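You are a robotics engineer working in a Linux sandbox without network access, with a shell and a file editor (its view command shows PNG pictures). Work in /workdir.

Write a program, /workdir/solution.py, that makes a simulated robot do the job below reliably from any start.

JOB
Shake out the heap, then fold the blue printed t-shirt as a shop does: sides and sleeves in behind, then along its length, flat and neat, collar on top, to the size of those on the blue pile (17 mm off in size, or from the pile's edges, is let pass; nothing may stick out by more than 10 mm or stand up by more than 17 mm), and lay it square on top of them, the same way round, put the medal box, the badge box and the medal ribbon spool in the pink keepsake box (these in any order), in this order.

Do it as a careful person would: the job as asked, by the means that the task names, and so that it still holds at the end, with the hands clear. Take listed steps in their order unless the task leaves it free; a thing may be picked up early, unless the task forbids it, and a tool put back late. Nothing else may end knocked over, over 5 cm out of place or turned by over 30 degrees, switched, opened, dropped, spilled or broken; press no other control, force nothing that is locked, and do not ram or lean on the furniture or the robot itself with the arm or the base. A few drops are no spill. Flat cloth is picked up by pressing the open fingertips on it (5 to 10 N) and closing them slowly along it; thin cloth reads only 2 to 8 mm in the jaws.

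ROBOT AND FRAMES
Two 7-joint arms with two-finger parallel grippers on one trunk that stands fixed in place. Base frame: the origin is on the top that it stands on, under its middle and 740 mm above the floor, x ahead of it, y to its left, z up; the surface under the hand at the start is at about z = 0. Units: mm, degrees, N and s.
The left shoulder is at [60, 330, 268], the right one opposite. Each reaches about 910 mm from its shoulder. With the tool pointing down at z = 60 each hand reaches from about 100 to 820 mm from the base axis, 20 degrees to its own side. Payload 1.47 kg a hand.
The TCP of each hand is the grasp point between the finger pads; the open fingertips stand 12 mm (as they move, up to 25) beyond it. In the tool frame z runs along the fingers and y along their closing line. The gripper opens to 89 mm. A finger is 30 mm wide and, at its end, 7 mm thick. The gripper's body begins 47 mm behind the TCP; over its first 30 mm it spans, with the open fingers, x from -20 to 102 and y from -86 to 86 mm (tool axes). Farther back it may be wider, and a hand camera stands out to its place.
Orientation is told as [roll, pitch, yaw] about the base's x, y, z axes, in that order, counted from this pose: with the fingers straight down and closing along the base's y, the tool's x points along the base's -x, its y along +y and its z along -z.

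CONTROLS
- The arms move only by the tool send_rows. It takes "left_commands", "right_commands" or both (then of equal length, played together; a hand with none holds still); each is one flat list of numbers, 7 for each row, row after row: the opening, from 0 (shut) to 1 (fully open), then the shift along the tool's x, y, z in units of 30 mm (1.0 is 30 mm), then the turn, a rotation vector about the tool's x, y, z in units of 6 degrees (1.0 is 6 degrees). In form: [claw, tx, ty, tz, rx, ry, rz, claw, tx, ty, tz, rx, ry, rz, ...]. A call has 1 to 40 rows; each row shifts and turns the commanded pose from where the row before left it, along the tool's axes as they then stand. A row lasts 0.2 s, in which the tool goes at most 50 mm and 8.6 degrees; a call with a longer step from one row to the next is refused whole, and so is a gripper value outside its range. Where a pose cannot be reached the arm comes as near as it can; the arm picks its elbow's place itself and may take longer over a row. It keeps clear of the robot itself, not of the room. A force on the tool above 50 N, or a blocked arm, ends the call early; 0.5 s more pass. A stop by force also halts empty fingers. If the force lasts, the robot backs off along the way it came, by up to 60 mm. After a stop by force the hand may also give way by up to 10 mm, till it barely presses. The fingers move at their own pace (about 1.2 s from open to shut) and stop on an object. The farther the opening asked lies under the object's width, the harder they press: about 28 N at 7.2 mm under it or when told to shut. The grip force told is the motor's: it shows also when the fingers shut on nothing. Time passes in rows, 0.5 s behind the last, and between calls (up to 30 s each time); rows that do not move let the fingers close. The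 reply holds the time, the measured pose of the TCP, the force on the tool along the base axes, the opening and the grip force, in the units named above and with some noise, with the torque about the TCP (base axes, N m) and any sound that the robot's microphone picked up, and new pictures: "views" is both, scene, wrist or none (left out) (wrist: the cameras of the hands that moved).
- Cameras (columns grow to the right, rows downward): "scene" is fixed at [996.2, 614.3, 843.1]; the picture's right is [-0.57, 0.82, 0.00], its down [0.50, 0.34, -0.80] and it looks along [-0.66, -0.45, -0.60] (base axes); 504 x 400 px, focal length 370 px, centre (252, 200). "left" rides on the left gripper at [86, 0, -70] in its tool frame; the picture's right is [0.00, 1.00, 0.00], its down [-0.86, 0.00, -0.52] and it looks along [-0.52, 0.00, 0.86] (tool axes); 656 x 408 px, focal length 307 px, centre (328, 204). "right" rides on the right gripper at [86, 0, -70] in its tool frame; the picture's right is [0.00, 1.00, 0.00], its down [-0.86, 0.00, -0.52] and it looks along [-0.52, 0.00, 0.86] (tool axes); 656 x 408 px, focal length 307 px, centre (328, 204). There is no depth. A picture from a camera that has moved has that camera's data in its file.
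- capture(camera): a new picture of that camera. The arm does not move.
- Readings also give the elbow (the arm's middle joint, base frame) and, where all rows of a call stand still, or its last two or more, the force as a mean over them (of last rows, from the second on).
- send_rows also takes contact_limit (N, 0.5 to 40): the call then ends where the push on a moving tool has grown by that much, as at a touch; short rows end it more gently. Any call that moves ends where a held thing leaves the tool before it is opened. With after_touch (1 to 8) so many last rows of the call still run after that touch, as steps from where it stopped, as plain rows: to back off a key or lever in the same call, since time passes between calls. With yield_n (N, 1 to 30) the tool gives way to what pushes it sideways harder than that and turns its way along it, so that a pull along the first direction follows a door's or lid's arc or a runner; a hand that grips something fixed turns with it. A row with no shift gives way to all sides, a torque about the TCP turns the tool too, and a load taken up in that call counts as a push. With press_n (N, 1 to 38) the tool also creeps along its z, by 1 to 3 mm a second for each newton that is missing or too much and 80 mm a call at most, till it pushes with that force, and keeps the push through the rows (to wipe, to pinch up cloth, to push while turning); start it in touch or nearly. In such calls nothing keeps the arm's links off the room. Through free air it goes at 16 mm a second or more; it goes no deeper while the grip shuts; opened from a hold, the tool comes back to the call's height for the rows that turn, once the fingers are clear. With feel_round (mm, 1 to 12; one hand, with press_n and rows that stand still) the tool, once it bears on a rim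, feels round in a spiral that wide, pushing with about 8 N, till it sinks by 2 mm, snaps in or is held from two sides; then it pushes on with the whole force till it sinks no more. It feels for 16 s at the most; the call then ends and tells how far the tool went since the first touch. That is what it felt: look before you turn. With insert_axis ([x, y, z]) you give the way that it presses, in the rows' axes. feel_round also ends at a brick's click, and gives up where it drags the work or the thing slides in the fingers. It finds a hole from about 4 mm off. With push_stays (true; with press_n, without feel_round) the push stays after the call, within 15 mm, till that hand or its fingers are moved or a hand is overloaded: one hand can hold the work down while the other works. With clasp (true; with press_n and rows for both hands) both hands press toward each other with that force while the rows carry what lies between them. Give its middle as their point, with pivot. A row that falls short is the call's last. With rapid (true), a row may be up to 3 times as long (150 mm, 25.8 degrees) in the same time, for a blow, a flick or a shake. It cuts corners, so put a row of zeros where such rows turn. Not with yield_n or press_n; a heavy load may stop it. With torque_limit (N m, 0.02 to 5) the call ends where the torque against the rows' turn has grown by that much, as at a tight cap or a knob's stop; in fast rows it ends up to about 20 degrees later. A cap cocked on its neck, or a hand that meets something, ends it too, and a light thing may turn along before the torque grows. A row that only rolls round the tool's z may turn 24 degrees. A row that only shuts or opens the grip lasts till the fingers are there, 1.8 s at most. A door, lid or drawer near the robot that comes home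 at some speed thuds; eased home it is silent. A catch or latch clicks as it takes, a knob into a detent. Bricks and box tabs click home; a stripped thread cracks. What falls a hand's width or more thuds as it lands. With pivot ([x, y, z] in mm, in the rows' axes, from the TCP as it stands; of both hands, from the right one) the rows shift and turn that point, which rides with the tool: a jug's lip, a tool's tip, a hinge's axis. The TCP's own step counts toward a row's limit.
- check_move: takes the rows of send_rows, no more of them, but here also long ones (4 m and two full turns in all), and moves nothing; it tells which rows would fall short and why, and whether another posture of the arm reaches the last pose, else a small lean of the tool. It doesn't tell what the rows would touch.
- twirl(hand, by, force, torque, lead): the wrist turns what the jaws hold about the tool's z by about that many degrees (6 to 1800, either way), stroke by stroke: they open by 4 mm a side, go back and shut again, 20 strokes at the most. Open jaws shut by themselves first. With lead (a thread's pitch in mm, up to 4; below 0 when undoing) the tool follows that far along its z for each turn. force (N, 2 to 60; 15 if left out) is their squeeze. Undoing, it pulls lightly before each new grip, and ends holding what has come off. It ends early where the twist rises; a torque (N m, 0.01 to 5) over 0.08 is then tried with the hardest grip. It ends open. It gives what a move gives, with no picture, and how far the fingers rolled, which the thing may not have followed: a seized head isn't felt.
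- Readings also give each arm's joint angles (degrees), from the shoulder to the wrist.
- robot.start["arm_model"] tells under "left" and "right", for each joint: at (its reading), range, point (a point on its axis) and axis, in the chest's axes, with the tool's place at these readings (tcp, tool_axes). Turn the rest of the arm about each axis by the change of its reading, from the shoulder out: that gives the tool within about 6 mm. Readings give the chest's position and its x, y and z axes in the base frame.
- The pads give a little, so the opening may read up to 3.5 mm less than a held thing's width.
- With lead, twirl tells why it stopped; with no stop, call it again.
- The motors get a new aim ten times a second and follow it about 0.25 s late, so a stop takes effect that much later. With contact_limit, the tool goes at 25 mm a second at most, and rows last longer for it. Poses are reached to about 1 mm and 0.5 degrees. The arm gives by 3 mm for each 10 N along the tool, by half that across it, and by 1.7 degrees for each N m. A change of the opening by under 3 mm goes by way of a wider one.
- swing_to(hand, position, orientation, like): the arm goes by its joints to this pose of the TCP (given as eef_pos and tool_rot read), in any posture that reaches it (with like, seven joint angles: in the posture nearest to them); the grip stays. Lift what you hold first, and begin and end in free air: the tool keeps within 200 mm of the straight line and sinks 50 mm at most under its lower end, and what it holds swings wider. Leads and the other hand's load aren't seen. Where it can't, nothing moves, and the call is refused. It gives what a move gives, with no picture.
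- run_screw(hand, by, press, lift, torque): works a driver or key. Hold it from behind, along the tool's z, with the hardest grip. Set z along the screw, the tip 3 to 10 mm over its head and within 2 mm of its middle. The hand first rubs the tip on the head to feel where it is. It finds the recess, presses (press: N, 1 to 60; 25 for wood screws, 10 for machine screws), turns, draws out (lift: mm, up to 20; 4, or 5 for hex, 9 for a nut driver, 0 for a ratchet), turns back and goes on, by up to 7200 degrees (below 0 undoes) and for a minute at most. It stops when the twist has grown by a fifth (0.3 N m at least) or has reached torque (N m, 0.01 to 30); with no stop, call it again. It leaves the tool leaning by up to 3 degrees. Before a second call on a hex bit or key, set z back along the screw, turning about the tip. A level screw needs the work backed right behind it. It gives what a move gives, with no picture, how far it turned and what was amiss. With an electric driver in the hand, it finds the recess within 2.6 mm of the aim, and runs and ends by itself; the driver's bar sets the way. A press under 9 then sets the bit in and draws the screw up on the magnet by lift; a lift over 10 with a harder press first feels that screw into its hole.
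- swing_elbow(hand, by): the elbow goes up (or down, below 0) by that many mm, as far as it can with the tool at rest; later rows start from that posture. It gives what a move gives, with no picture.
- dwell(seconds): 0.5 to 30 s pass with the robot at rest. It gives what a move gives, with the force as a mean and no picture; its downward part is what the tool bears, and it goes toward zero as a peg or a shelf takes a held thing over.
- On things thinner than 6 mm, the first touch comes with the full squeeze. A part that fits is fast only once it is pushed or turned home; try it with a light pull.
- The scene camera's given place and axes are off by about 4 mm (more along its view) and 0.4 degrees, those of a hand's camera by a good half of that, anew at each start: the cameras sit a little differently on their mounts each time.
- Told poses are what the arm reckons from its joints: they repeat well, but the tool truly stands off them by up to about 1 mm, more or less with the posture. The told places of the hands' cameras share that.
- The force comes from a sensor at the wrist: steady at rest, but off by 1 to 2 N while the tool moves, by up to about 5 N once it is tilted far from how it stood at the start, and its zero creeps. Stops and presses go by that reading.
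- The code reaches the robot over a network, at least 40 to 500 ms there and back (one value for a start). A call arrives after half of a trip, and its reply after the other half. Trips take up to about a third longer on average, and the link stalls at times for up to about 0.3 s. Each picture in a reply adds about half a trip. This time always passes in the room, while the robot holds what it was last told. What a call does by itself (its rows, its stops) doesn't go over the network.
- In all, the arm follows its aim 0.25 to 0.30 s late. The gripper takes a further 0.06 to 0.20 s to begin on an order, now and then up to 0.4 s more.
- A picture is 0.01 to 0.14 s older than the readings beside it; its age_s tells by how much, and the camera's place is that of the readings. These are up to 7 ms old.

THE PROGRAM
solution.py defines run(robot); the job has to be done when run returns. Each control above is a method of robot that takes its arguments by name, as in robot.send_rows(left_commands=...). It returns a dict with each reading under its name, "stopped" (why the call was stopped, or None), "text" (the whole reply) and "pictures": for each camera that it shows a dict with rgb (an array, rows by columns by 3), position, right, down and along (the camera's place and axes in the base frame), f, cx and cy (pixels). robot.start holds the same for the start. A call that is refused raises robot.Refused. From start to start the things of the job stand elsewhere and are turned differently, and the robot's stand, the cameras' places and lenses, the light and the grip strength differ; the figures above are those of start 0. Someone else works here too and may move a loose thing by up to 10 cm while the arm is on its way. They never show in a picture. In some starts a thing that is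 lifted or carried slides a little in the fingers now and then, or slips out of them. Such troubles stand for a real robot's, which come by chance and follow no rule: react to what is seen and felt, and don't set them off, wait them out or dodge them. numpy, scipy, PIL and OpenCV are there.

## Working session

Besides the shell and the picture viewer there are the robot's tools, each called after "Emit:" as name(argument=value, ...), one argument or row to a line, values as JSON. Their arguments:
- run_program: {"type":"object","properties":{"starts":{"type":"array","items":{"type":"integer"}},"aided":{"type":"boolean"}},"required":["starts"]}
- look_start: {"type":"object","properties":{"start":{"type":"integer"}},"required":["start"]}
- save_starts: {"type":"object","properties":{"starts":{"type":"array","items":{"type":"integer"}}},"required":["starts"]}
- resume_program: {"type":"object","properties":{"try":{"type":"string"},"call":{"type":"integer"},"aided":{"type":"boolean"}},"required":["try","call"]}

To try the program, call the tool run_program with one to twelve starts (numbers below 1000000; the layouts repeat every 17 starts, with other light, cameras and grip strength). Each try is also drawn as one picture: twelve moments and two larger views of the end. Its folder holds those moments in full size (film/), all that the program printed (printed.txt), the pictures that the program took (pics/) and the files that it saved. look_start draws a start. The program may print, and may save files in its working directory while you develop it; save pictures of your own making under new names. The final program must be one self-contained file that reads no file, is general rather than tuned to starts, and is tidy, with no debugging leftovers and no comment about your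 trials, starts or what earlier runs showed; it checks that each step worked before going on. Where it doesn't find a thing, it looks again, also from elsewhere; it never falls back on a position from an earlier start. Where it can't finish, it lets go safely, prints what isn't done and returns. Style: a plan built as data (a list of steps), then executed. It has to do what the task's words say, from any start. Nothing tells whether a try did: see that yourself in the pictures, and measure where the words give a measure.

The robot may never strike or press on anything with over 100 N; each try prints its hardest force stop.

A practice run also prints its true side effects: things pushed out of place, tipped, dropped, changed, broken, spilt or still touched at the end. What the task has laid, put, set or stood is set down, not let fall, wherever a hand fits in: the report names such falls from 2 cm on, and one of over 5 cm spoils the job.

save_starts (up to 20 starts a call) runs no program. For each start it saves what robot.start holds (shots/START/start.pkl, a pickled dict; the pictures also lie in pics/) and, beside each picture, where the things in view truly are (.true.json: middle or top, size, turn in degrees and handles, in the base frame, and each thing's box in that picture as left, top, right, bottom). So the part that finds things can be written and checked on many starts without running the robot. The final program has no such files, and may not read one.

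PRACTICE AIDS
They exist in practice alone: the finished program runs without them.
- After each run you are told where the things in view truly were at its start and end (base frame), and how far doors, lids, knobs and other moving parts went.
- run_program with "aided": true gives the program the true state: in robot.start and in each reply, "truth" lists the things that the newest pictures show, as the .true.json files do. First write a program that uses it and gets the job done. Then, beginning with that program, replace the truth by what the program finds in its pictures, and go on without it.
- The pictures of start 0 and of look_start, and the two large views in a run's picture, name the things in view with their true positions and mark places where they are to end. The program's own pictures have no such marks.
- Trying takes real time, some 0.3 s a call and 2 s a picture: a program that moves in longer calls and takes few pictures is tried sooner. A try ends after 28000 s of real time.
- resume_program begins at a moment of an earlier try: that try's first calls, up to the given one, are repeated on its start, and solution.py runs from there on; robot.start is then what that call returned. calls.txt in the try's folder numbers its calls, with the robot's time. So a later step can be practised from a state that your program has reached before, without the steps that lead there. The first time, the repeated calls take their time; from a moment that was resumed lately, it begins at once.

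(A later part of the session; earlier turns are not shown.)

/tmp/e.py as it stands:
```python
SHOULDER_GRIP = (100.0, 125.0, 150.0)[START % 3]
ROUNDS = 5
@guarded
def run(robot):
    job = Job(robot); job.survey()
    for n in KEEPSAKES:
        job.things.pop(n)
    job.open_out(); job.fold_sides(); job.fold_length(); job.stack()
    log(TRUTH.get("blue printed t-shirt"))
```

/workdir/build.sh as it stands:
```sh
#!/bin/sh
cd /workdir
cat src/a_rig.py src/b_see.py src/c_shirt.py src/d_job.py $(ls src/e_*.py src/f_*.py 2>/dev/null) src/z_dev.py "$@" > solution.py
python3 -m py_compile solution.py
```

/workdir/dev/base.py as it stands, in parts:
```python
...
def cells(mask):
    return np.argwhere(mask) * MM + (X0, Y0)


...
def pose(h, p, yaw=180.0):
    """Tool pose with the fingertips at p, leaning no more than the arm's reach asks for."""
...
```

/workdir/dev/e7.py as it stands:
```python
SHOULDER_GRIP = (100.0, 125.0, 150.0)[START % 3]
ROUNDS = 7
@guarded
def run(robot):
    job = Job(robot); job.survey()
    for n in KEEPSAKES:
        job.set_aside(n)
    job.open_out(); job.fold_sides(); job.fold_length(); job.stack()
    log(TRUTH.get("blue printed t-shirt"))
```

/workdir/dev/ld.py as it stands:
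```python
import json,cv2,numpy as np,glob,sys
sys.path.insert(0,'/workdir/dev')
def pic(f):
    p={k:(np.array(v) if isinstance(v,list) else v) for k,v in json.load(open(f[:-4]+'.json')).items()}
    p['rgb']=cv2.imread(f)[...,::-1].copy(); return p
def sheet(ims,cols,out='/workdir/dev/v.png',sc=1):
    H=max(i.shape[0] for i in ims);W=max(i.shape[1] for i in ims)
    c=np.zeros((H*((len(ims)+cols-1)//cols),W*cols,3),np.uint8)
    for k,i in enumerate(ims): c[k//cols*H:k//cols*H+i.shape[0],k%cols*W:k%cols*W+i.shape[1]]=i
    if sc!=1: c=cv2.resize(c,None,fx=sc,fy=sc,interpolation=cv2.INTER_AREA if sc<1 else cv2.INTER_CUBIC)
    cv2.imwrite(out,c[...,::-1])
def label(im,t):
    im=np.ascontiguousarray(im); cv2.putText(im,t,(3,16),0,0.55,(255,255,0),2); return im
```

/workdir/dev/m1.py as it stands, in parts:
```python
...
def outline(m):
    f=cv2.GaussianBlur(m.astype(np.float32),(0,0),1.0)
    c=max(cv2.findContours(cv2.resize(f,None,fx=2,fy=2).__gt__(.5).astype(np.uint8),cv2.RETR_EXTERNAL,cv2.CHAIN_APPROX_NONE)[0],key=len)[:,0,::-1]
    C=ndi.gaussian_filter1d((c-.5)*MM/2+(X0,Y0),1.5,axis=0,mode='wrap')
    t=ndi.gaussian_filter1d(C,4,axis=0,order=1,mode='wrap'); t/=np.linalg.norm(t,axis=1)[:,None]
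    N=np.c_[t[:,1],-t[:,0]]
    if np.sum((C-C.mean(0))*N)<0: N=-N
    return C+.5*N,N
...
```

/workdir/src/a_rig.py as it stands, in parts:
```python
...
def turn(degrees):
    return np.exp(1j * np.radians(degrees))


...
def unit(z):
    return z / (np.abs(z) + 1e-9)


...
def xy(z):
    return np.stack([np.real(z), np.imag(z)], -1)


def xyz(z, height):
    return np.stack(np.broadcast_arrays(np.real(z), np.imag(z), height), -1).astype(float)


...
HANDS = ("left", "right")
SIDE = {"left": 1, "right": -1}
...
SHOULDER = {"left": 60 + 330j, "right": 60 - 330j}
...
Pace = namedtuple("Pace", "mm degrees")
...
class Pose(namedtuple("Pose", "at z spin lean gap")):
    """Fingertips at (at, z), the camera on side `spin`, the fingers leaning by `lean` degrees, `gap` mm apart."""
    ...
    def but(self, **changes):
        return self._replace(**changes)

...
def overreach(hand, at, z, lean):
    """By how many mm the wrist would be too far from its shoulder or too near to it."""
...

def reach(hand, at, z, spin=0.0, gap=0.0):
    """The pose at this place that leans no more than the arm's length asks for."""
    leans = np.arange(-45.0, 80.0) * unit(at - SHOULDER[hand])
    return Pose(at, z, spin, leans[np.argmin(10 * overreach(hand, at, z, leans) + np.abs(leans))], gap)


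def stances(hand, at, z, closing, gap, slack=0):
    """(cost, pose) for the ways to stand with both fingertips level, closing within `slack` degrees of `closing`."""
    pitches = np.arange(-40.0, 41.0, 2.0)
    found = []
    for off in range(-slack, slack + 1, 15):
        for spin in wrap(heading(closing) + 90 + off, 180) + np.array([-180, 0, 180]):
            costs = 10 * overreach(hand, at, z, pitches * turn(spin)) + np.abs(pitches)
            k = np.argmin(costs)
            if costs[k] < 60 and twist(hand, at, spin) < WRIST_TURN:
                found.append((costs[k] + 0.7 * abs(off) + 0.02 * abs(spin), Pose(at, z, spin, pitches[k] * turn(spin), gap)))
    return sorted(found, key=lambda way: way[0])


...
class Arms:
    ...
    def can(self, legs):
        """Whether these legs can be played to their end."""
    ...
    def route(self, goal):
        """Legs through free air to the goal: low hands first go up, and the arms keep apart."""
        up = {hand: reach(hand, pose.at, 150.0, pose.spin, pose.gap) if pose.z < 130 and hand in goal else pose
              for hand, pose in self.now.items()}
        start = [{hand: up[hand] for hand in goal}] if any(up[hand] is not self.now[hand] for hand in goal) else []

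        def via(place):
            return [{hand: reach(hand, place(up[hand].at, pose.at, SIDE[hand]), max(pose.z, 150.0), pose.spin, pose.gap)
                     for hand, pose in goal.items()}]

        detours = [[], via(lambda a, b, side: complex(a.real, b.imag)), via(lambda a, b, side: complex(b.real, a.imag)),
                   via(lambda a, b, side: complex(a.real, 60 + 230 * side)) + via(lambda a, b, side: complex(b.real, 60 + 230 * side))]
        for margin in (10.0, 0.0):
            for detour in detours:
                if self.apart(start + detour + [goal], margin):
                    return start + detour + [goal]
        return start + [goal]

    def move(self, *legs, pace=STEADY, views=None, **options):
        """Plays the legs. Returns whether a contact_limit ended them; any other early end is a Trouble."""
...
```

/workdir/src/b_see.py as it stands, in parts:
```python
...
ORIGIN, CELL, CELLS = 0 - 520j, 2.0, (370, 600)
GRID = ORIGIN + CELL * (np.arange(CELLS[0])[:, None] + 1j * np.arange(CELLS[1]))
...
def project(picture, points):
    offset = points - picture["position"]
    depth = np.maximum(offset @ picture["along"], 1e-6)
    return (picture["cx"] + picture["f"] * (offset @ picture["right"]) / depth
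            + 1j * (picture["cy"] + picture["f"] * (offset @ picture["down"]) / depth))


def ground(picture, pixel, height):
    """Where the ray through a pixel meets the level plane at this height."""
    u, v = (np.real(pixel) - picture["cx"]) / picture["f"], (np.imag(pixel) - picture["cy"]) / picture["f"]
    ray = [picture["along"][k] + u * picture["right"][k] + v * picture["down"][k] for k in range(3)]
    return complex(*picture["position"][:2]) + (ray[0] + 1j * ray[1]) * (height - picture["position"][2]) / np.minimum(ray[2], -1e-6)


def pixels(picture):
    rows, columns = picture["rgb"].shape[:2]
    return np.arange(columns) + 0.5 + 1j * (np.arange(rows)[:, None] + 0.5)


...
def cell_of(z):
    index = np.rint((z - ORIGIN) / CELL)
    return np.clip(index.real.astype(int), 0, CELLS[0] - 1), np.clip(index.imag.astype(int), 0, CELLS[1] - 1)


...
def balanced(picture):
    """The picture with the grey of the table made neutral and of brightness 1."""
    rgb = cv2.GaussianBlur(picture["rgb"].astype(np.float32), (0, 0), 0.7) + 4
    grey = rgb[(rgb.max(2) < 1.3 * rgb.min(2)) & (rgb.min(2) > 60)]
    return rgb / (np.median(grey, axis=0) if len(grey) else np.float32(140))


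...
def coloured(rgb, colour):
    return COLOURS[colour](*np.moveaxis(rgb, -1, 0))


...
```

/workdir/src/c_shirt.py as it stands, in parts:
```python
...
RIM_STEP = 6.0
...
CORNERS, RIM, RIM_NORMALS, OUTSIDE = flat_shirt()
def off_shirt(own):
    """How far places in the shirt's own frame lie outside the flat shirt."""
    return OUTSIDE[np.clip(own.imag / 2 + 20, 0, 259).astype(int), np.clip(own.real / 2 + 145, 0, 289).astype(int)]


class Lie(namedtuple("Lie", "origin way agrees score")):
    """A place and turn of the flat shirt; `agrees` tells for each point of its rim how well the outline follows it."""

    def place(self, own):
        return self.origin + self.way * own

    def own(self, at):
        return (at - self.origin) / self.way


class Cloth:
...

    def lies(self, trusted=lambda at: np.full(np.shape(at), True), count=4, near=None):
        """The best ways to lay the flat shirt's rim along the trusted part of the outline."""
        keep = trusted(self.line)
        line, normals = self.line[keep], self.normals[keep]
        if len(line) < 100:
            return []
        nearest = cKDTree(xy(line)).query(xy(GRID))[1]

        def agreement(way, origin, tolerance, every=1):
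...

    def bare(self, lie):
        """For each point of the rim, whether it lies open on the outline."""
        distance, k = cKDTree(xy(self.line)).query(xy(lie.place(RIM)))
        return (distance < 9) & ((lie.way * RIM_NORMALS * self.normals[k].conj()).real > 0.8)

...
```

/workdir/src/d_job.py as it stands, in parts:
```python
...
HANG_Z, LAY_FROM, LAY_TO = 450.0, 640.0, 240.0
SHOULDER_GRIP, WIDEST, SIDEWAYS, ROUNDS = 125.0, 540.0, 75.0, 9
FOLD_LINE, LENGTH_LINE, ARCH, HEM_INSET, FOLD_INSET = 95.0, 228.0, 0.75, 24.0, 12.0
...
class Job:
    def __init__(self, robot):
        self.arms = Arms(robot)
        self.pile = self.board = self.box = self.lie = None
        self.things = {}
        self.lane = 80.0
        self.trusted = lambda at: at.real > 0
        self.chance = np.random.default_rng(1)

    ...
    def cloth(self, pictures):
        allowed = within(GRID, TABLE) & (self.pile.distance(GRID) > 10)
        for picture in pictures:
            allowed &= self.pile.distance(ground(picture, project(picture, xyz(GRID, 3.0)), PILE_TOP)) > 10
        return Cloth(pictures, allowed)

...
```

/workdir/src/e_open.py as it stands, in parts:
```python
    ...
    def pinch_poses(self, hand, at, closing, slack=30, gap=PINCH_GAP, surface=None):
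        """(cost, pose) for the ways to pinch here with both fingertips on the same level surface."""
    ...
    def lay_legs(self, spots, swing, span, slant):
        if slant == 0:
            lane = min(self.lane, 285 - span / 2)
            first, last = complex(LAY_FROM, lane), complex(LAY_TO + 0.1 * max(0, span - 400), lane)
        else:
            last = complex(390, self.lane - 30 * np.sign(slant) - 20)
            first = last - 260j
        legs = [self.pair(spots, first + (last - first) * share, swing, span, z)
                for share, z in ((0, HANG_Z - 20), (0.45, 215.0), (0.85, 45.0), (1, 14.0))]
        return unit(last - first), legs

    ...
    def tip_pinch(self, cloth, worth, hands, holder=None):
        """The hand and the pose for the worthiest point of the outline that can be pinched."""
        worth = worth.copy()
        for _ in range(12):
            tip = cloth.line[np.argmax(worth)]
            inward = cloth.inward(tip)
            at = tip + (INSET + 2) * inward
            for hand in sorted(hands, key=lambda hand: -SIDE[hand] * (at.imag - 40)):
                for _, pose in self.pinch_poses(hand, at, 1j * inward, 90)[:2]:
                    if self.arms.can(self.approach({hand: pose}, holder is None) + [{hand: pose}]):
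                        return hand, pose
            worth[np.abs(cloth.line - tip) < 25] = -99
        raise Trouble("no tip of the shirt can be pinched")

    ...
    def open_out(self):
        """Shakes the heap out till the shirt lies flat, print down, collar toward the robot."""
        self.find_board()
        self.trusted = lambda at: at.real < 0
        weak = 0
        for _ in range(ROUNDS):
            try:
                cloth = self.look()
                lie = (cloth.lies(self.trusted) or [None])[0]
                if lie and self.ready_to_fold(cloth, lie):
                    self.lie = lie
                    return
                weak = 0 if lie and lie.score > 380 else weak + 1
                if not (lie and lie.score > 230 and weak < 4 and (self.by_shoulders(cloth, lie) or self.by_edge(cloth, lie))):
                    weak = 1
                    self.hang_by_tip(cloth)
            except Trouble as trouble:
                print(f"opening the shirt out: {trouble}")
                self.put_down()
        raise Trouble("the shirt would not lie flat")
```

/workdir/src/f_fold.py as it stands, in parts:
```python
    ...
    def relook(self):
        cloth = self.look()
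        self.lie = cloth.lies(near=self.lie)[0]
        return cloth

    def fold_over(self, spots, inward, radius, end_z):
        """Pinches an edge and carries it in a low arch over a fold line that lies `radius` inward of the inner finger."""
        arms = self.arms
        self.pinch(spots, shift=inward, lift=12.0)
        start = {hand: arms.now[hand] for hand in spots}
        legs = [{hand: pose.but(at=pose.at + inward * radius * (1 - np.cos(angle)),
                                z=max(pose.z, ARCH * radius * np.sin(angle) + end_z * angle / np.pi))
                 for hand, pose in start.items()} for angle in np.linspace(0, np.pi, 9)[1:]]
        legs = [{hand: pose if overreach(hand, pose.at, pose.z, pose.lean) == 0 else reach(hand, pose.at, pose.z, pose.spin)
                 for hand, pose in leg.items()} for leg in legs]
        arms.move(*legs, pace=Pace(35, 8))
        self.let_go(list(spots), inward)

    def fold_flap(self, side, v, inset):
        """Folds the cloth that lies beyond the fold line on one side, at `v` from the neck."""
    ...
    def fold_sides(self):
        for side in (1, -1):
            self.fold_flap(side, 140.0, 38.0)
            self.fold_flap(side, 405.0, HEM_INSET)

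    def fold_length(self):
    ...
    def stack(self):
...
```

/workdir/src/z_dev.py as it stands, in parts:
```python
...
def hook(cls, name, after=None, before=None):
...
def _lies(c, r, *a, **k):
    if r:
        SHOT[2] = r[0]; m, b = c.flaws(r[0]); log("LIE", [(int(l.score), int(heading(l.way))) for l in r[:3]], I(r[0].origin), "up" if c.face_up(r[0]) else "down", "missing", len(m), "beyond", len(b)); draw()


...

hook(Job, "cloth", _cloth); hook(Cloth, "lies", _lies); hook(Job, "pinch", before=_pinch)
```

View /workdir/dev/v.png

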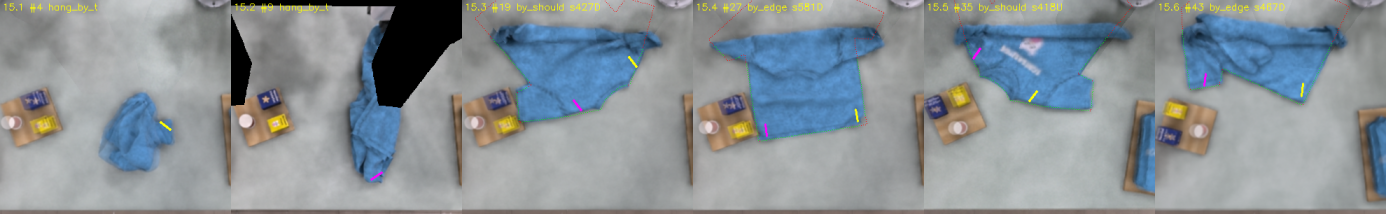

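```bash
cd /workdir; cat > dev/synth.py <<'EOF'
import sys,shutil,os
exec(''.join(open('/workdir/src/'+f).read() for f in ('a_rig.py','b_see.py','c_shirt.py')))
from ld import *
os.makedirs('/workdir/dev/syn',exist_ok=True)
for name,poly in dict(flat=CORNERS,strip=np.array([13j,54-2j,94+20j,94+430j,-94+430j,-94+20j,-54-2j]),pack=np.array([13j,54-2j,94+20j,94+228j,-94+228j,-94+20j,-54-2j])).items():
  for h in HANDS:
    f=f'/workdir/runs/007_start15/pics/046_{h}'; p=pic(f+'.png'); im=p['rgb'].copy()
    m=ndi.binary_dilation(coloured(balanced(p),'shirt')&(ground(p,pixels(p),3.).imag<340),iterations=4); im[m]=(120,128,118)
    cv2.fillPoly(im,[np.int32(xy(project(p,xyz(190+100j-1j*turn(2)*poly,2.))))],(55,110,150))
    cv2.imwrite(f'/workdir/dev/syn/{name}_{h}.png',im[...,::-1]); shutil.copy(f+'.json',f'/workdir/dev/syn/{name}_{h}.json')
EOF
(cd dev; python3 synth.py); R=runs/007_start15/pics; F=dev/syn/flat; python3 dev/mock.py 15 3 $R/001 $R/001 $F $F $F $F $F $F dev/syn/strip dev/syn/pack;  grep -v "check\|LOOK\|look" /tmp/runs/mock_start15/log.txt | cut -c1-130 | tail -42; python3 dev/mock.py 15 3 $R/001 $R/001 $R/001 $R/030 $R/046 >/dev/null; grep -A12 -m1 "by_shoulders" /tmp/runs/mock_start15/log.txt | cut -c1-130
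```

```text
ok, robot time 80.8
PINCH fold_over r [600,-36] z2 spin 2 lean 0 own [151,405]
  #25 pinch:771 t52 w4 |l [420,440,425] F[0,0,0] g88.8 e25 |r [600,-36,28] F[0,0,0] g34.92134831460674 e29 
  #26 pinch:777 t54 w4 |r [599,-19,40] F[0,0,0] g3.0 e29 
  #27 fold_over:1003 t56 w4 |r [597,57,40] F[0,0,0] g3.0 e29 
  #28 let_go:787 t58 w4 |r [595,101,120] F[0,0,0] g34.92134831460674 e29 
LIE [(1598, -87)] [190,100] down missing 0 beyond 0
PINCH fold_over l [322,327] z2 spin 2 lean 0 own [-222,140]
  #30 pinch:771 t62 w4 |l [322,327,27] F[0,0,0] g34.92134831460674 e25 |r [420,-220,425] F[0,0,0] g88.8 e29 
  #31 pinch:777 t64 w4 |l [323,309,39] F[0,0,0] g3.0 e25 
  #32 fold_over:1003 t67 w4 |l [330,90,40] F[0,0,0] g3.0 e25 
  #33 let_go:787 t69 w4 |l [332,46,120] F[0,0,0] g34.92134831460674 e25 
LIE [(436, -88), (436, -87), (366, -87)] [188,165] down missing 162 beyond 88
PINCH fold_over l [593,203] z2 spin 2 lean 0 own [-27,405]
  #35 pinch:771 t73 w5 |l [593,203,27] F[0,0,0] g34.92134831460674 e25 |r [420,-220,425] F[0,0,0] g88.8 e29 
  #36 pinch:777 t75 w5 |l [593,185,39] F[0,0,0] g3.0 e25 
  #37 fold_over:1003 t77 w5 |l [588,357,39] F[0,0,0] g3.0 e25 
  #38 let_go:787 t79 w5 |l [590,313,119] F[0,0,0] g34.92134831460674 e25 
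LIE [(197, -119), (191, -87), (144, -101)] [222,285] down missing 201 beyond 53
PINCH fold_over l [449,228] z4 spin 61 lean 6 own [-62,226] r [388,120] z4 spin 61 lean 6 own [62,226]
Traceback (most recent call last):
  File "/workdir/solution.py", line 1116, in run
    fn(SPY)
    ~~^^^^^
  File "/workdir/solution.py", line 1174, in run
    job.open_out(); job.fold_sides(); job.fold_length(); job.stack()
                                      ~~~~~~~~~~~~~~~^^
  File "/workdir/solution.py", line 1034, in fold_length
    self.fold_over(spots, inward, hem - 32 - LENGTH_LINE, 22.0)
    ~~~~~~~~~~~~~~^^^^^^^^^^^^^^^^^^^^^^^^^^^^^^^^^^^^^^^^^^^^^
  File "/workdir/solution.py", line 996, in fold_over
    self.pinch(spots, shift=inward, lift=12.0)
    ~~~~~~~~~~^^^^^^^^^^^^^^^^^^^^^^^^^^^^^^^^
  File "/workdir/solution.py", line 1143, in wrapped
    r = inner(self, *a, **k)
  File "/workdir/solution.py", line 771, in pinch
    arms.move(*self.approach(spots, idle), {**spots, "pace": SLOW}, pace=BRISK)
    ~~~~~~~~~^^^^^^^^^^^^^^^^^^^^^^^^^^^^^^^^^^^^^^^^^^^^^^^^^^^^^^^^^^^^^^^^^^
  File "/workdir/solution.py", line 228, in move
    raise Trouble("the arms would meet")
<run_path>.Trouble: the arms would meet

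END t 80.8 wall 5
PINCH by_shoulders l [276,206] z3 spin -52 lean 4 own [103,41] r [399,48] z2 spin -52 lean 0 own [-98,51]
  #20 pinch:771 t40 w2 |l [277,205,28] F[0,0,0] g34.92134831460674 e25 |r [399,48,27] F[0,0,0] g34.92134831460674 e29 
  #21 pinch:777 t41 w2 |l [277,205,78] F[0,0,0] g3.0 e25 |r [399,48,78] F[0,0,0] g3.0 e29 
  #22 spread:862 t43 w2 |l [307,65,475] F[0,0,0] g3.0 e25 |r [490,12,475] F[0,0,0] g3.0 e29 
  #23 spread:868 t45 w2 |l [307,65,475] F[0,0,0] g3.0 e25 |r [490,12,475] F[0,0,0] g3.0 e29 
  #24 spread:872 t49 w2 |l [296,85,39] F[0,0,0] g3.0 e25 |r [484,35,39] F[0,0,0] g3.0 e29 
  #25 let_go:787 t51 w2 |l [296,129,119] F[0,0,0] g34.92134831460674 e25 |r [484,79,119] F[0,0,0] g34.92134831460674 e29 
  #26 look:622 t53 w2 |l [400,260,473] F[0,0,0] g88.8 e25 |r [400,-40,473] F[0,0,0] g88.8 e29 
LOOK 4 call 26 area 84932 own [[480,64,1],[461,114,2],[485,209,1],[546,68,1]] neck [469,148,41] top 117.0 open 0.19
LIE [(484, 129), (308, 176), (291, -168)] [377,155] down missing 136 beyond 65
  #27 check hold_for:851 every row is in reach
PINCH by_shoulders l [278,205] z3 spin -52 lean 4 own [102,44] r [399,48] z2 spin -52 lean 0 own [-96,52]
  #28 pinch:771 t55 w3 |l [279,204,28] F[0,0,0] g34.92134831460674 e25 |r [399,48,28] F[0,0,0] g34.92134831460674 e29 
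```

```bash
cd /workdir; python3 - <<'EOF'
s=open('src/c_shirt.py').read()
a=s.index('    def lies('); b=s.index('    def bare(')
s=s[:a]+'''    def lies(self, trusted, count=3):
        """The best ways to lay the flat shirt's rim along the trusted part of the outline."""
        keep = trusted(self.line)
        if keep.sum() < 100:
            return []
        way = self.normals[keep][::14, None] / RIM_NORMALS[::2]
        origin = self.line[keep][::14, None] - way * RIM[::2]
        way, origin, scores = self.fit(way.ravel(), origin.ravel(), keep, RIM, RIM_NORMALS)
        sample = self.cells[trusted(self.cells)][::9]
        scores -= (off_shirt((sample - origin[:, None]) / way[:, None]) > 7).sum(1) * 9 * CELL ** 2 / 60
        chosen = []
        for k in np.argsort(-scores):
            lie = Lie(origin[k], way[k], scores[k])
            if len(chosen) < count and all(np.abs(lie.place(CORNERS) - other.place(CORNERS)).mean() > 30 for other in chosen):
                chosen.append(lie)
        return chosen

    def follow(self, lie, part):
        """The lie near a known one at which this part of the rim fits best."""
        shifts = (np.arange(-40, 41, 8)[:, None] + 1j * np.arange(-40, 41, 8)).reshape(-1, 1)
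        way = lie.way * turn(np.arange(-12, 13, 3)) + 0 * shifts
        origin = lie.place(215j) + shifts - way * 215j
        way, origin, scores = self.fit(way.ravel(), origin.ravel(), np.s_[:], RIM[part], RIM_NORMALS[part])
        k = np.argmax(scores - 0.3 * np.abs(origin - lie.origin) - 0.3 * np.abs(origin + 430j * way - lie.place(430j)))
        return Lie(origin[k], way[k], scores[k])

    def fit(self, way, origin, keep, rim, rim_normals):
        """Refines the most promising of these turns and places; the score is the length of rim that lies on the outline."""
        line, normals = self.line[keep], self.normals[keep]
        nearest = cKDTree(xy(line)).query(xy(GRID))[1]

        def agreement(tolerance, every=1):
            placed = way[:, None] * rim[::every] + origin[:, None]
            k = nearest[cell_of(placed)]
            facing = (way[:, None] * rim_normals[::every] * normals[k].conj()).real
            return np.exp(-(np.abs(placed - line[k]) / tolerance) ** 2) * np.clip((facing - 0.6) / 0.3, 0, 1), placed, line[k]

        best = np.argsort(-agreement(10, 2)[0].sum(1))[:500]
        way, origin = way[best], origin[best]
        for tolerance in (14, 12, 10, 8, 7, 7):
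            weight, placed, beside = agreement(tolerance)
            pivot = (weight * placed).sum(1) / (weight.sum(1) + 1e-9)
            out = way[:, None] * rim_normals
            slopes = np.stack([out.real, out.imag, (1j * (placed - pivot[:, None]) * out.conj()).real / 100], -1)
            pull = np.einsum("hk,hki,hk->hi", weight, slopes, ((beside - placed) * out.conj()).real)
            step = np.linalg.solve(np.einsum("hk,hki,hkj->hij", weight, slopes, slopes) + 0.3 * np.eye(3), pull[..., None])[..., 0]
            spin = np.exp(1j * step[:, 2] / 100)
            way, origin = way * spin, (origin - pivot) * spin + pivot + step[:, 0] + 1j * step[:, 1]
        return way, origin, RIM_STEP * agreement(7)[0].sum(1)

'''+s[b:]
s=s.replace('''class Lie(namedtuple("Lie", "origin way agrees score")):
    """A place and turn of the flat shirt; `agrees` tells for each point of its rim how well the outline follows it."""''','''class Lie(namedtuple("Lie", "origin way score")):
    """A place and turn of the flat shirt, and how well the outline bears it out."""''')
open('src/c_shirt.py','w').write(s)
s=open('src/f_fold.py').read()
s=s.replace('''        self.lie = cloth.lies(near=self.lie)[0]
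''','''        self.lie = cloth.follow(self.lie, (np.abs(RIM.real) < 85) | ~np.isin(np.sign(RIM.real), self.folded))
''')
s=s.replace('''            self.fold_flap(side, 140.0, 38.0)
''','''            self.fold_flap(side, 140.0, 38.0)
            self.folded.append(side)
''')
open('src/f_fold.py','w').write(s)
s=open('src/d_job.py').read()
s=s.replace("        self.things = {}\n","        self.things = {}\n        self.folded = []\n").replace('540.0, 75.0, 9','540.0, 82.0, 9')
open('src/d_job.py','w').write(s)
s=open('src/e_open.py').read()
s=s.replace("complex(390, self.lane - 30 * np.sign(slant) - 20)","complex(390, 50 - 25 * np.sign(slant))")
open('src/e_open.py','w').write(s)
s=open('src/z_dev.py').read()
s=s.replace('hook(Job, "cloth", _cloth);','hook(Cloth, "follow", lambda c, r, *a: _lies(c, [r])); hook(Job, "cloth", _cloth);')
open('src/z_dev.py','w').write(s)
EOF
./build.sh /tmp/e.py; R=runs/007_start15/pics; F=dev/syn/flat; python3 dev/mock.py 15 3 $R/001 $R/001 $F $F $F $F $F dev/syn/strip dev/syn/pack;  grep -v "check\|LOOK\|look" /tmp/runs/mock_start15/log.txt | cut -c1-130 | tail -16;  python3 dev/mock.py 15 3 $R/001 $R/001 $R/001 $R/030 $R/046 runs/007_start1/pics/045 $R/060 runs/007_start14/pics/043 >/dev/null; grep -v "^  #\|LOOK" /tmp/runs/mock_start15/log.txt | cut -c1-130 | head -12
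```

```text
ok, robot time 69.6
LIE [(165, -87)] [188,99] down missing 238 beyond 0
Traceback (most recent call last):
  File "/workdir/solution.py", line 1126, in run
    fn(SPY)
    ~~^^^^^
  File "/workdir/solution.py", line 1184, in run
    job.open_out(); job.fold_sides(); job.fold_length(); job.stack()
                    ~~~~~~~~~~~~~~^^
  File "/workdir/solution.py", line 1032, in fold_sides
    self.fold_flap(side, 405.0, HEM_INSET)
    ~~~~~~~~~~~~~~^^^^^^^^^^^^^^^^^^^^^^^^
  File "/workdir/solution.py", line 1026, in fold_flap
    raise Trouble("the shirt's side cannot be pinched")
<run_path>.Trouble: the shirt's side cannot be pinched

END t 69.6 wall 4
Wed Dec 23 13:53:18 2026
PINCH hang_by_tip l [459,193] z2 spin -36 lean 0
PINCH hang_by_tip r [601,136] z4 spin 33 lean 6
LIE [(427, 130), (287, -167), (275, -78)] [374,156] down missing 137 beyond 73
PINCH by_shoulders l [276,206] z3 spin -52 lean 4 own [103,41] r [399,48] z2 spin -52 lean 0 own [-98,51]
LIE [(522, 50), (299, 73), (260, 90)] [350,-78] up missing 138 beyond 132
PINCH by_shoulders l [375,31] z2 spin 53 lean 0 own [100,50] r [252,-130] z2 spin 53 lean 0 own [-102,42]
LIE [(601, -81), (428, -171), (359, 9)] [54,-4] down missing 109 beyond 92
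PINCH by_edge l [430,186] z2 spin -79 lean 0 own [-131,401] r [479,-75] z2 spin -79 lean 0 own [135,410]
LIE [(183, -144), (182, -54), (174, 93)] [22,311] down missing 207 beyond 115
PINCH hang_by_tip l [206,274] z11 spin 53 lean 40 own [-127,138]
PINCH hang_by_tip r [214,-123] z4 spin -45 lean 6
numpy/_core/fromnumeric.py:3860: RuntimeWarning: Mean of empty slice.
  return _methods._mean(a, axis=axis, dtype=dtype,
numpy/_core/_methods.py:144: RuntimeWarning: invalid value encountered in scalar divide
  ret = ret.dtype.type(ret / rcount)
```

```bash
cd /workdir; python3 - <<'EOF'
s=open('src/e_open.py').read()
s=s.replace('''        self.trusted = lambda at: at.real < 0
        weak = 0
''','''        weak = 3
''')
s=s.replace('''                for _, pose in self.pinch_poses(hand, at, 1j * inward, 90)[:2]:
                    if self.arms.can(''','''                for _, pose in self.pinch_poses(hand, at, 1j * inward, 90)[:2]:
                    if abs(pose.lean) < 25 and self.arms.can(''')
open('src/e_open.py','w').write(s)
EOF
./build.sh /tmp/e.py; R=runs/007_start15/pics; F=dev/syn/flat; python3 dev/mock.py 15 3 $R/001 $R/001 $F $F $F $F $F dev/syn/strip dev/syn/pack;  grep -v "check\|LOOK\|look" /tmp/runs/mock_start15/log.txt | cut -c1-130 | tail -18
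```

```text
ok, robot time 58.6
    fn(SPY)
    ~~^^^^^
  File "/workdir/solution.py", line 1183, in run
    job.open_out(); job.fold_sides(); job.fold_length(); job.stack()
                                                         ~~~~~~~~~^^
  File "/workdir/solution.py", line 1054, in stack
    arms, packet, pile = self.arms, self.packet(), self.pile
                                    ~~~~~~~~~~~^^
  File "/workdir/solution.py", line 1047, in packet
    pictures = self.views({hand: complex(410, self.lane + 150 * SIDE[hand]) for hand in HANDS})
  File "/workdir/solution.py", line 586, in views
    self.arms.move(*self.arms.route(goal), pace=BRISK, views="wrist")
    ~~~~~~~~~~~~~~^^^^^^^^^^^^^^^^^^^^^^^^^^^^^^^^^^^^^^^^^^^^^^^^^^^
  File "/workdir/solution.py", line 228, in move
    raise Trouble("the arms would meet")
<run_path>.Trouble: the arms would meet

END t 58.6 wall 3
```

```bash
cd /workdir; python3 - <<'EOF'
s=open('src/a_rig.py').read()
a=s.index('        def via(place)'); b=s.index('        for margin in (10.0, 0.0)')
s=s[:a]+'''        def via(place):
            return [{hand: reach(hand, place(up[hand].at, pose.at, SIDE[hand]), max(pose.z, 150.0), pose.spin, pose.gap)
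                     for hand, pose in goal.items()}]

        def wider(poses):
            return [{hand: reach(hand, poses[hand].at + 70j * SIDE[hand], poses[hand].z, poses[hand].spin, poses[hand].gap) for hand in goal}]

        detours = [[], wider(up), wider(goal), wider(up) + wider(goal),
                   via(lambda a, b, side: complex(a.real, b.imag)), via(lambda a, b, side: complex(b.real, a.imag)),
                   via(lambda a, b, side: complex(a.real, 60 + 230 * side)) + via(lambda a, b, side: complex(b.real, 60 + 230 * side))]
'''+s[b:]
open('src/a_rig.py','w').write(s)
EOF
./build.sh /tmp/e.py; R=runs/007_start15/pics; F=dev/syn/flat; python3 dev/mock.py 15 3 $R/001 $R/001 $F $F $F $F $F dev/syn/strip dev/syn/pack;  grep -v "check\|LOOK\|look" /tmp/runs/mock_start15/log.txt | cut -c1-130 | tail -18; ./build.sh dev/e7.py
```

```text
ok, robot time 58.6
    fn(SPY)
    ~~^^^^^
  File "/workdir/solution.py", line 1187, in run
    job.open_out(); job.fold_sides(); job.fold_length(); job.stack()
                                                         ~~~~~~~~~^^
  File "/workdir/solution.py", line 1058, in stack
    arms, packet, pile = self.arms, self.packet(), self.pile
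                                    ~~~~~~~~~~~^^
  File "/workdir/solution.py", line 1051, in packet
    pictures = self.views({hand: complex(410, self.lane + 150 * SIDE[hand]) for hand in HANDS})
  File "/workdir/solution.py", line 590, in views
    self.arms.move(*self.arms.route(goal), pace=BRISK, views="wrist")
    ~~~~~~~~~~~~~~^^^^^^^^^^^^^^^^^^^^^^^^^^^^^^^^^^^^^^^^^^^^^^^^^^^
  File "/workdir/solution.py", line 232, in move
    raise Trouble("the arms would meet")
<run_path>.Trouble: the arms would meet

END t 58.6 wall 4
```

```bash
cd /workdir; python3 - <<'EOF'
s=open('src/a_rig.py').read()
a=s.index('def reach('); b=s.index('def stances(')
s=s[:a]+'''def reach(hand, at, z, spin=0.0, gap=0.0, lean=0j):
    """The pose at this place that leans no more, beyond `lean`, than the arm's length asks for."""
    extra = np.concatenate([-np.arange(45.0), np.arange(80.0) * unit(at - SHOULDER[hand])])
    return Pose(at, z, spin, lean + extra[np.argmin(10 * overreach(hand, at, z, lean + extra) + np.abs(extra))], gap)


def moved(hand, pose, by=0j, up=0.0):
    return reach(hand, pose.at + by, pose.z + up, pose.spin, pose.gap, pose.lean)


'''+s[b:]
s=s.replace("reach(hand, pose.at, 150.0, pose.spin, pose.gap) if pose.z","moved(hand, pose, up=150 - pose.z) if pose.z")
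s=s.replace("reach(hand, poses[hand].at + 70j * SIDE[hand], poses[hand].z, poses[hand].spin, poses[hand].gap)","moved(hand, poses[hand], 70j * SIDE[hand])")
open('src/a_rig.py','w').write(s)
s=open('src/f_fold.py').read()
a=s.index('        legs = [{hand: pose.but(at=pose.at + inward'); b=s.index('        arms.move(*legs, pace=Pace(35, 8))')
s=s[:a]+'''        legs = [{hand: moved(hand, pose, inward * radius * (1 - np.cos(angle)),
                             max(0, ARCH * radius * np.sin(angle) + end_z * angle / np.pi - 12))
                 for hand, pose in start.items()} for angle in np.linspace(0, np.pi, 9)[1:]]
'''+s[b:]
open('src/f_fold.py','w').write(s)
EOF
./build.sh /tmp/e.py; R=runs/007_start15/pics; F=dev/syn/flat; python3 dev/mock.py 15 3 $R/001 $R/001 $F $F $F $F $F dev/syn/strip dev/syn/pack;  grep -v "check\|LOOK\|look" /tmp/runs/mock_start15/log.txt | cut -c1-130 | tail -16;  python3 dev/mock.py 15 3 $R/001 $R/001 $R/001 $R/030 $R/046 runs/007_start1/pics/045 $R/060 >/dev/null; grep -v "^  #\|LOOK" /tmp/runs/mock_start15/log.txt | cut -c1-130 | head -9; ./build.sh dev/e7.py
```

```text
ok, robot time 80.8
LIE [(322, -87)] [189,101] down missing 202 beyond 0
PINCH fold_over l [603,178] z4 spin 92 lean 6 own [-62,417] r [608,54] z4 spin -88 lean 6 own [62,417]
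  #25 pinch:788 t51 w4 |l [603,181,28] F[0,0,0] g34.92134831460674 e25 |r [608,52,28] F[0,0,0] g34.92134831460674 e29 
  #26 pinch:794 t53 w4 |l [586,180,40] F[0,0,0] g3.0 e25 |r [590,51,40] F[0,0,0] g3.0 e29 
  #27 fold_over:1017 t57 w4 |l [248,167,50] F[0,0,0] g3.0 e25 |r [249,38,50] F[0,0,0] g3.0 e29 
  #28 let_go:804 t59 w4 |l [204,166,130] F[0,0,0] g34.92134831460674 e25 |r [205,37,130] F[0,0,0] g34.92134831460674 e29 
PINCH stack l [407,108] z2 spin 92 lean 0
  #30 pinch:788 t64 w4 |l [407,108,28] F[0,0,0] g49.8876404494382 e25 |r [420,-220,425] F[0,0,0] g88.8 e29 
  #31 pinch:794 t65 w4 |l [407,108,58] F[0,0,0] g3.0 e25 
  #32 stack:1068 t67 w4 |l [244,101,366] F[0,0,0] g3.0 e25 
  #33 stack:1070 t74 w4 |l [358,454,311] F[0,0,0] g3.0 e25 
  #34 stack:1074 t77 w4 |l [596,479,89] F[0,0,0] g3.0 e25 
  #35 let_go:804 t79 w4 |l [639,484,169] F[0,0,0] g34.92134831460674 e25 
  #36 stack:1076 t81 w4 |l [452,468,403] F[0,0,0] g88.8 e25 
{'name': 'blue printed t-shirt', 'centre': [487.0, 107.0, 37.0], 'corners': [[578.0, 151.0, 23.0], [444.0, 211.0, 6.0], [362.0, 13
END t 80.8 wall 4
Wed Dec 23 13:54:27 2026
LIE [(213, 1), (211, -124), (209, 146)] [609,-9] down missing 220 beyond 0
PINCH hang_by_tip l [459,193] z2 spin -36 lean 0 own [-146,205]
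PINCH hang_by_tip r [601,136] z4 spin 33 lean 6
LIE [(427, 130), (287, -167), (275, -78)] [374,156] down missing 137 beyond 73
PINCH by_shoulders l [276,206] z3 spin -52 lean 4 own [103,41] r [399,48] z2 spin -52 lean 0 own [-98,51]
LIE [(522, 50), (299, 73), (260, 90)] [350,-78] up missing 138 beyond 132
PINCH by_shoulders l [375,31] z2 spin 53 lean 0 own [100,50] r [252,-130] z2 spin 53 lean 0 own [-102,42]
LIE [(601, -81), (428, -171), (359, 9)] [54,-4] down missing 109 beyond 92
```

```bash
cd /workdir && wc -l src/*.py dev/e7.py solution.py && cat dev/e7.py
```

```text
   268 src/a_rig.py
   142 src/b_see.py
   139 src/c_shirt.py
   216 src/d_job.py
   235 src/e_open.py
    76 src/f_fold.py
   105 src/z_dev.py
     9 dev/e7.py
  1190 solution.py
  2380 total
SHOULDER_GRIP = (100.0, 125.0, 150.0)[START % 3]
ROUNDS = 7
@guarded
def run(robot):
    job = Job(robot); job.survey()
    for n in KEEPSAKES:
        job.set_aside(n)
    job.open_out(); job.fold_sides(); job.fold_length(); job.stack()
    log(TRUTH.get("blue printed t-shirt"))
```

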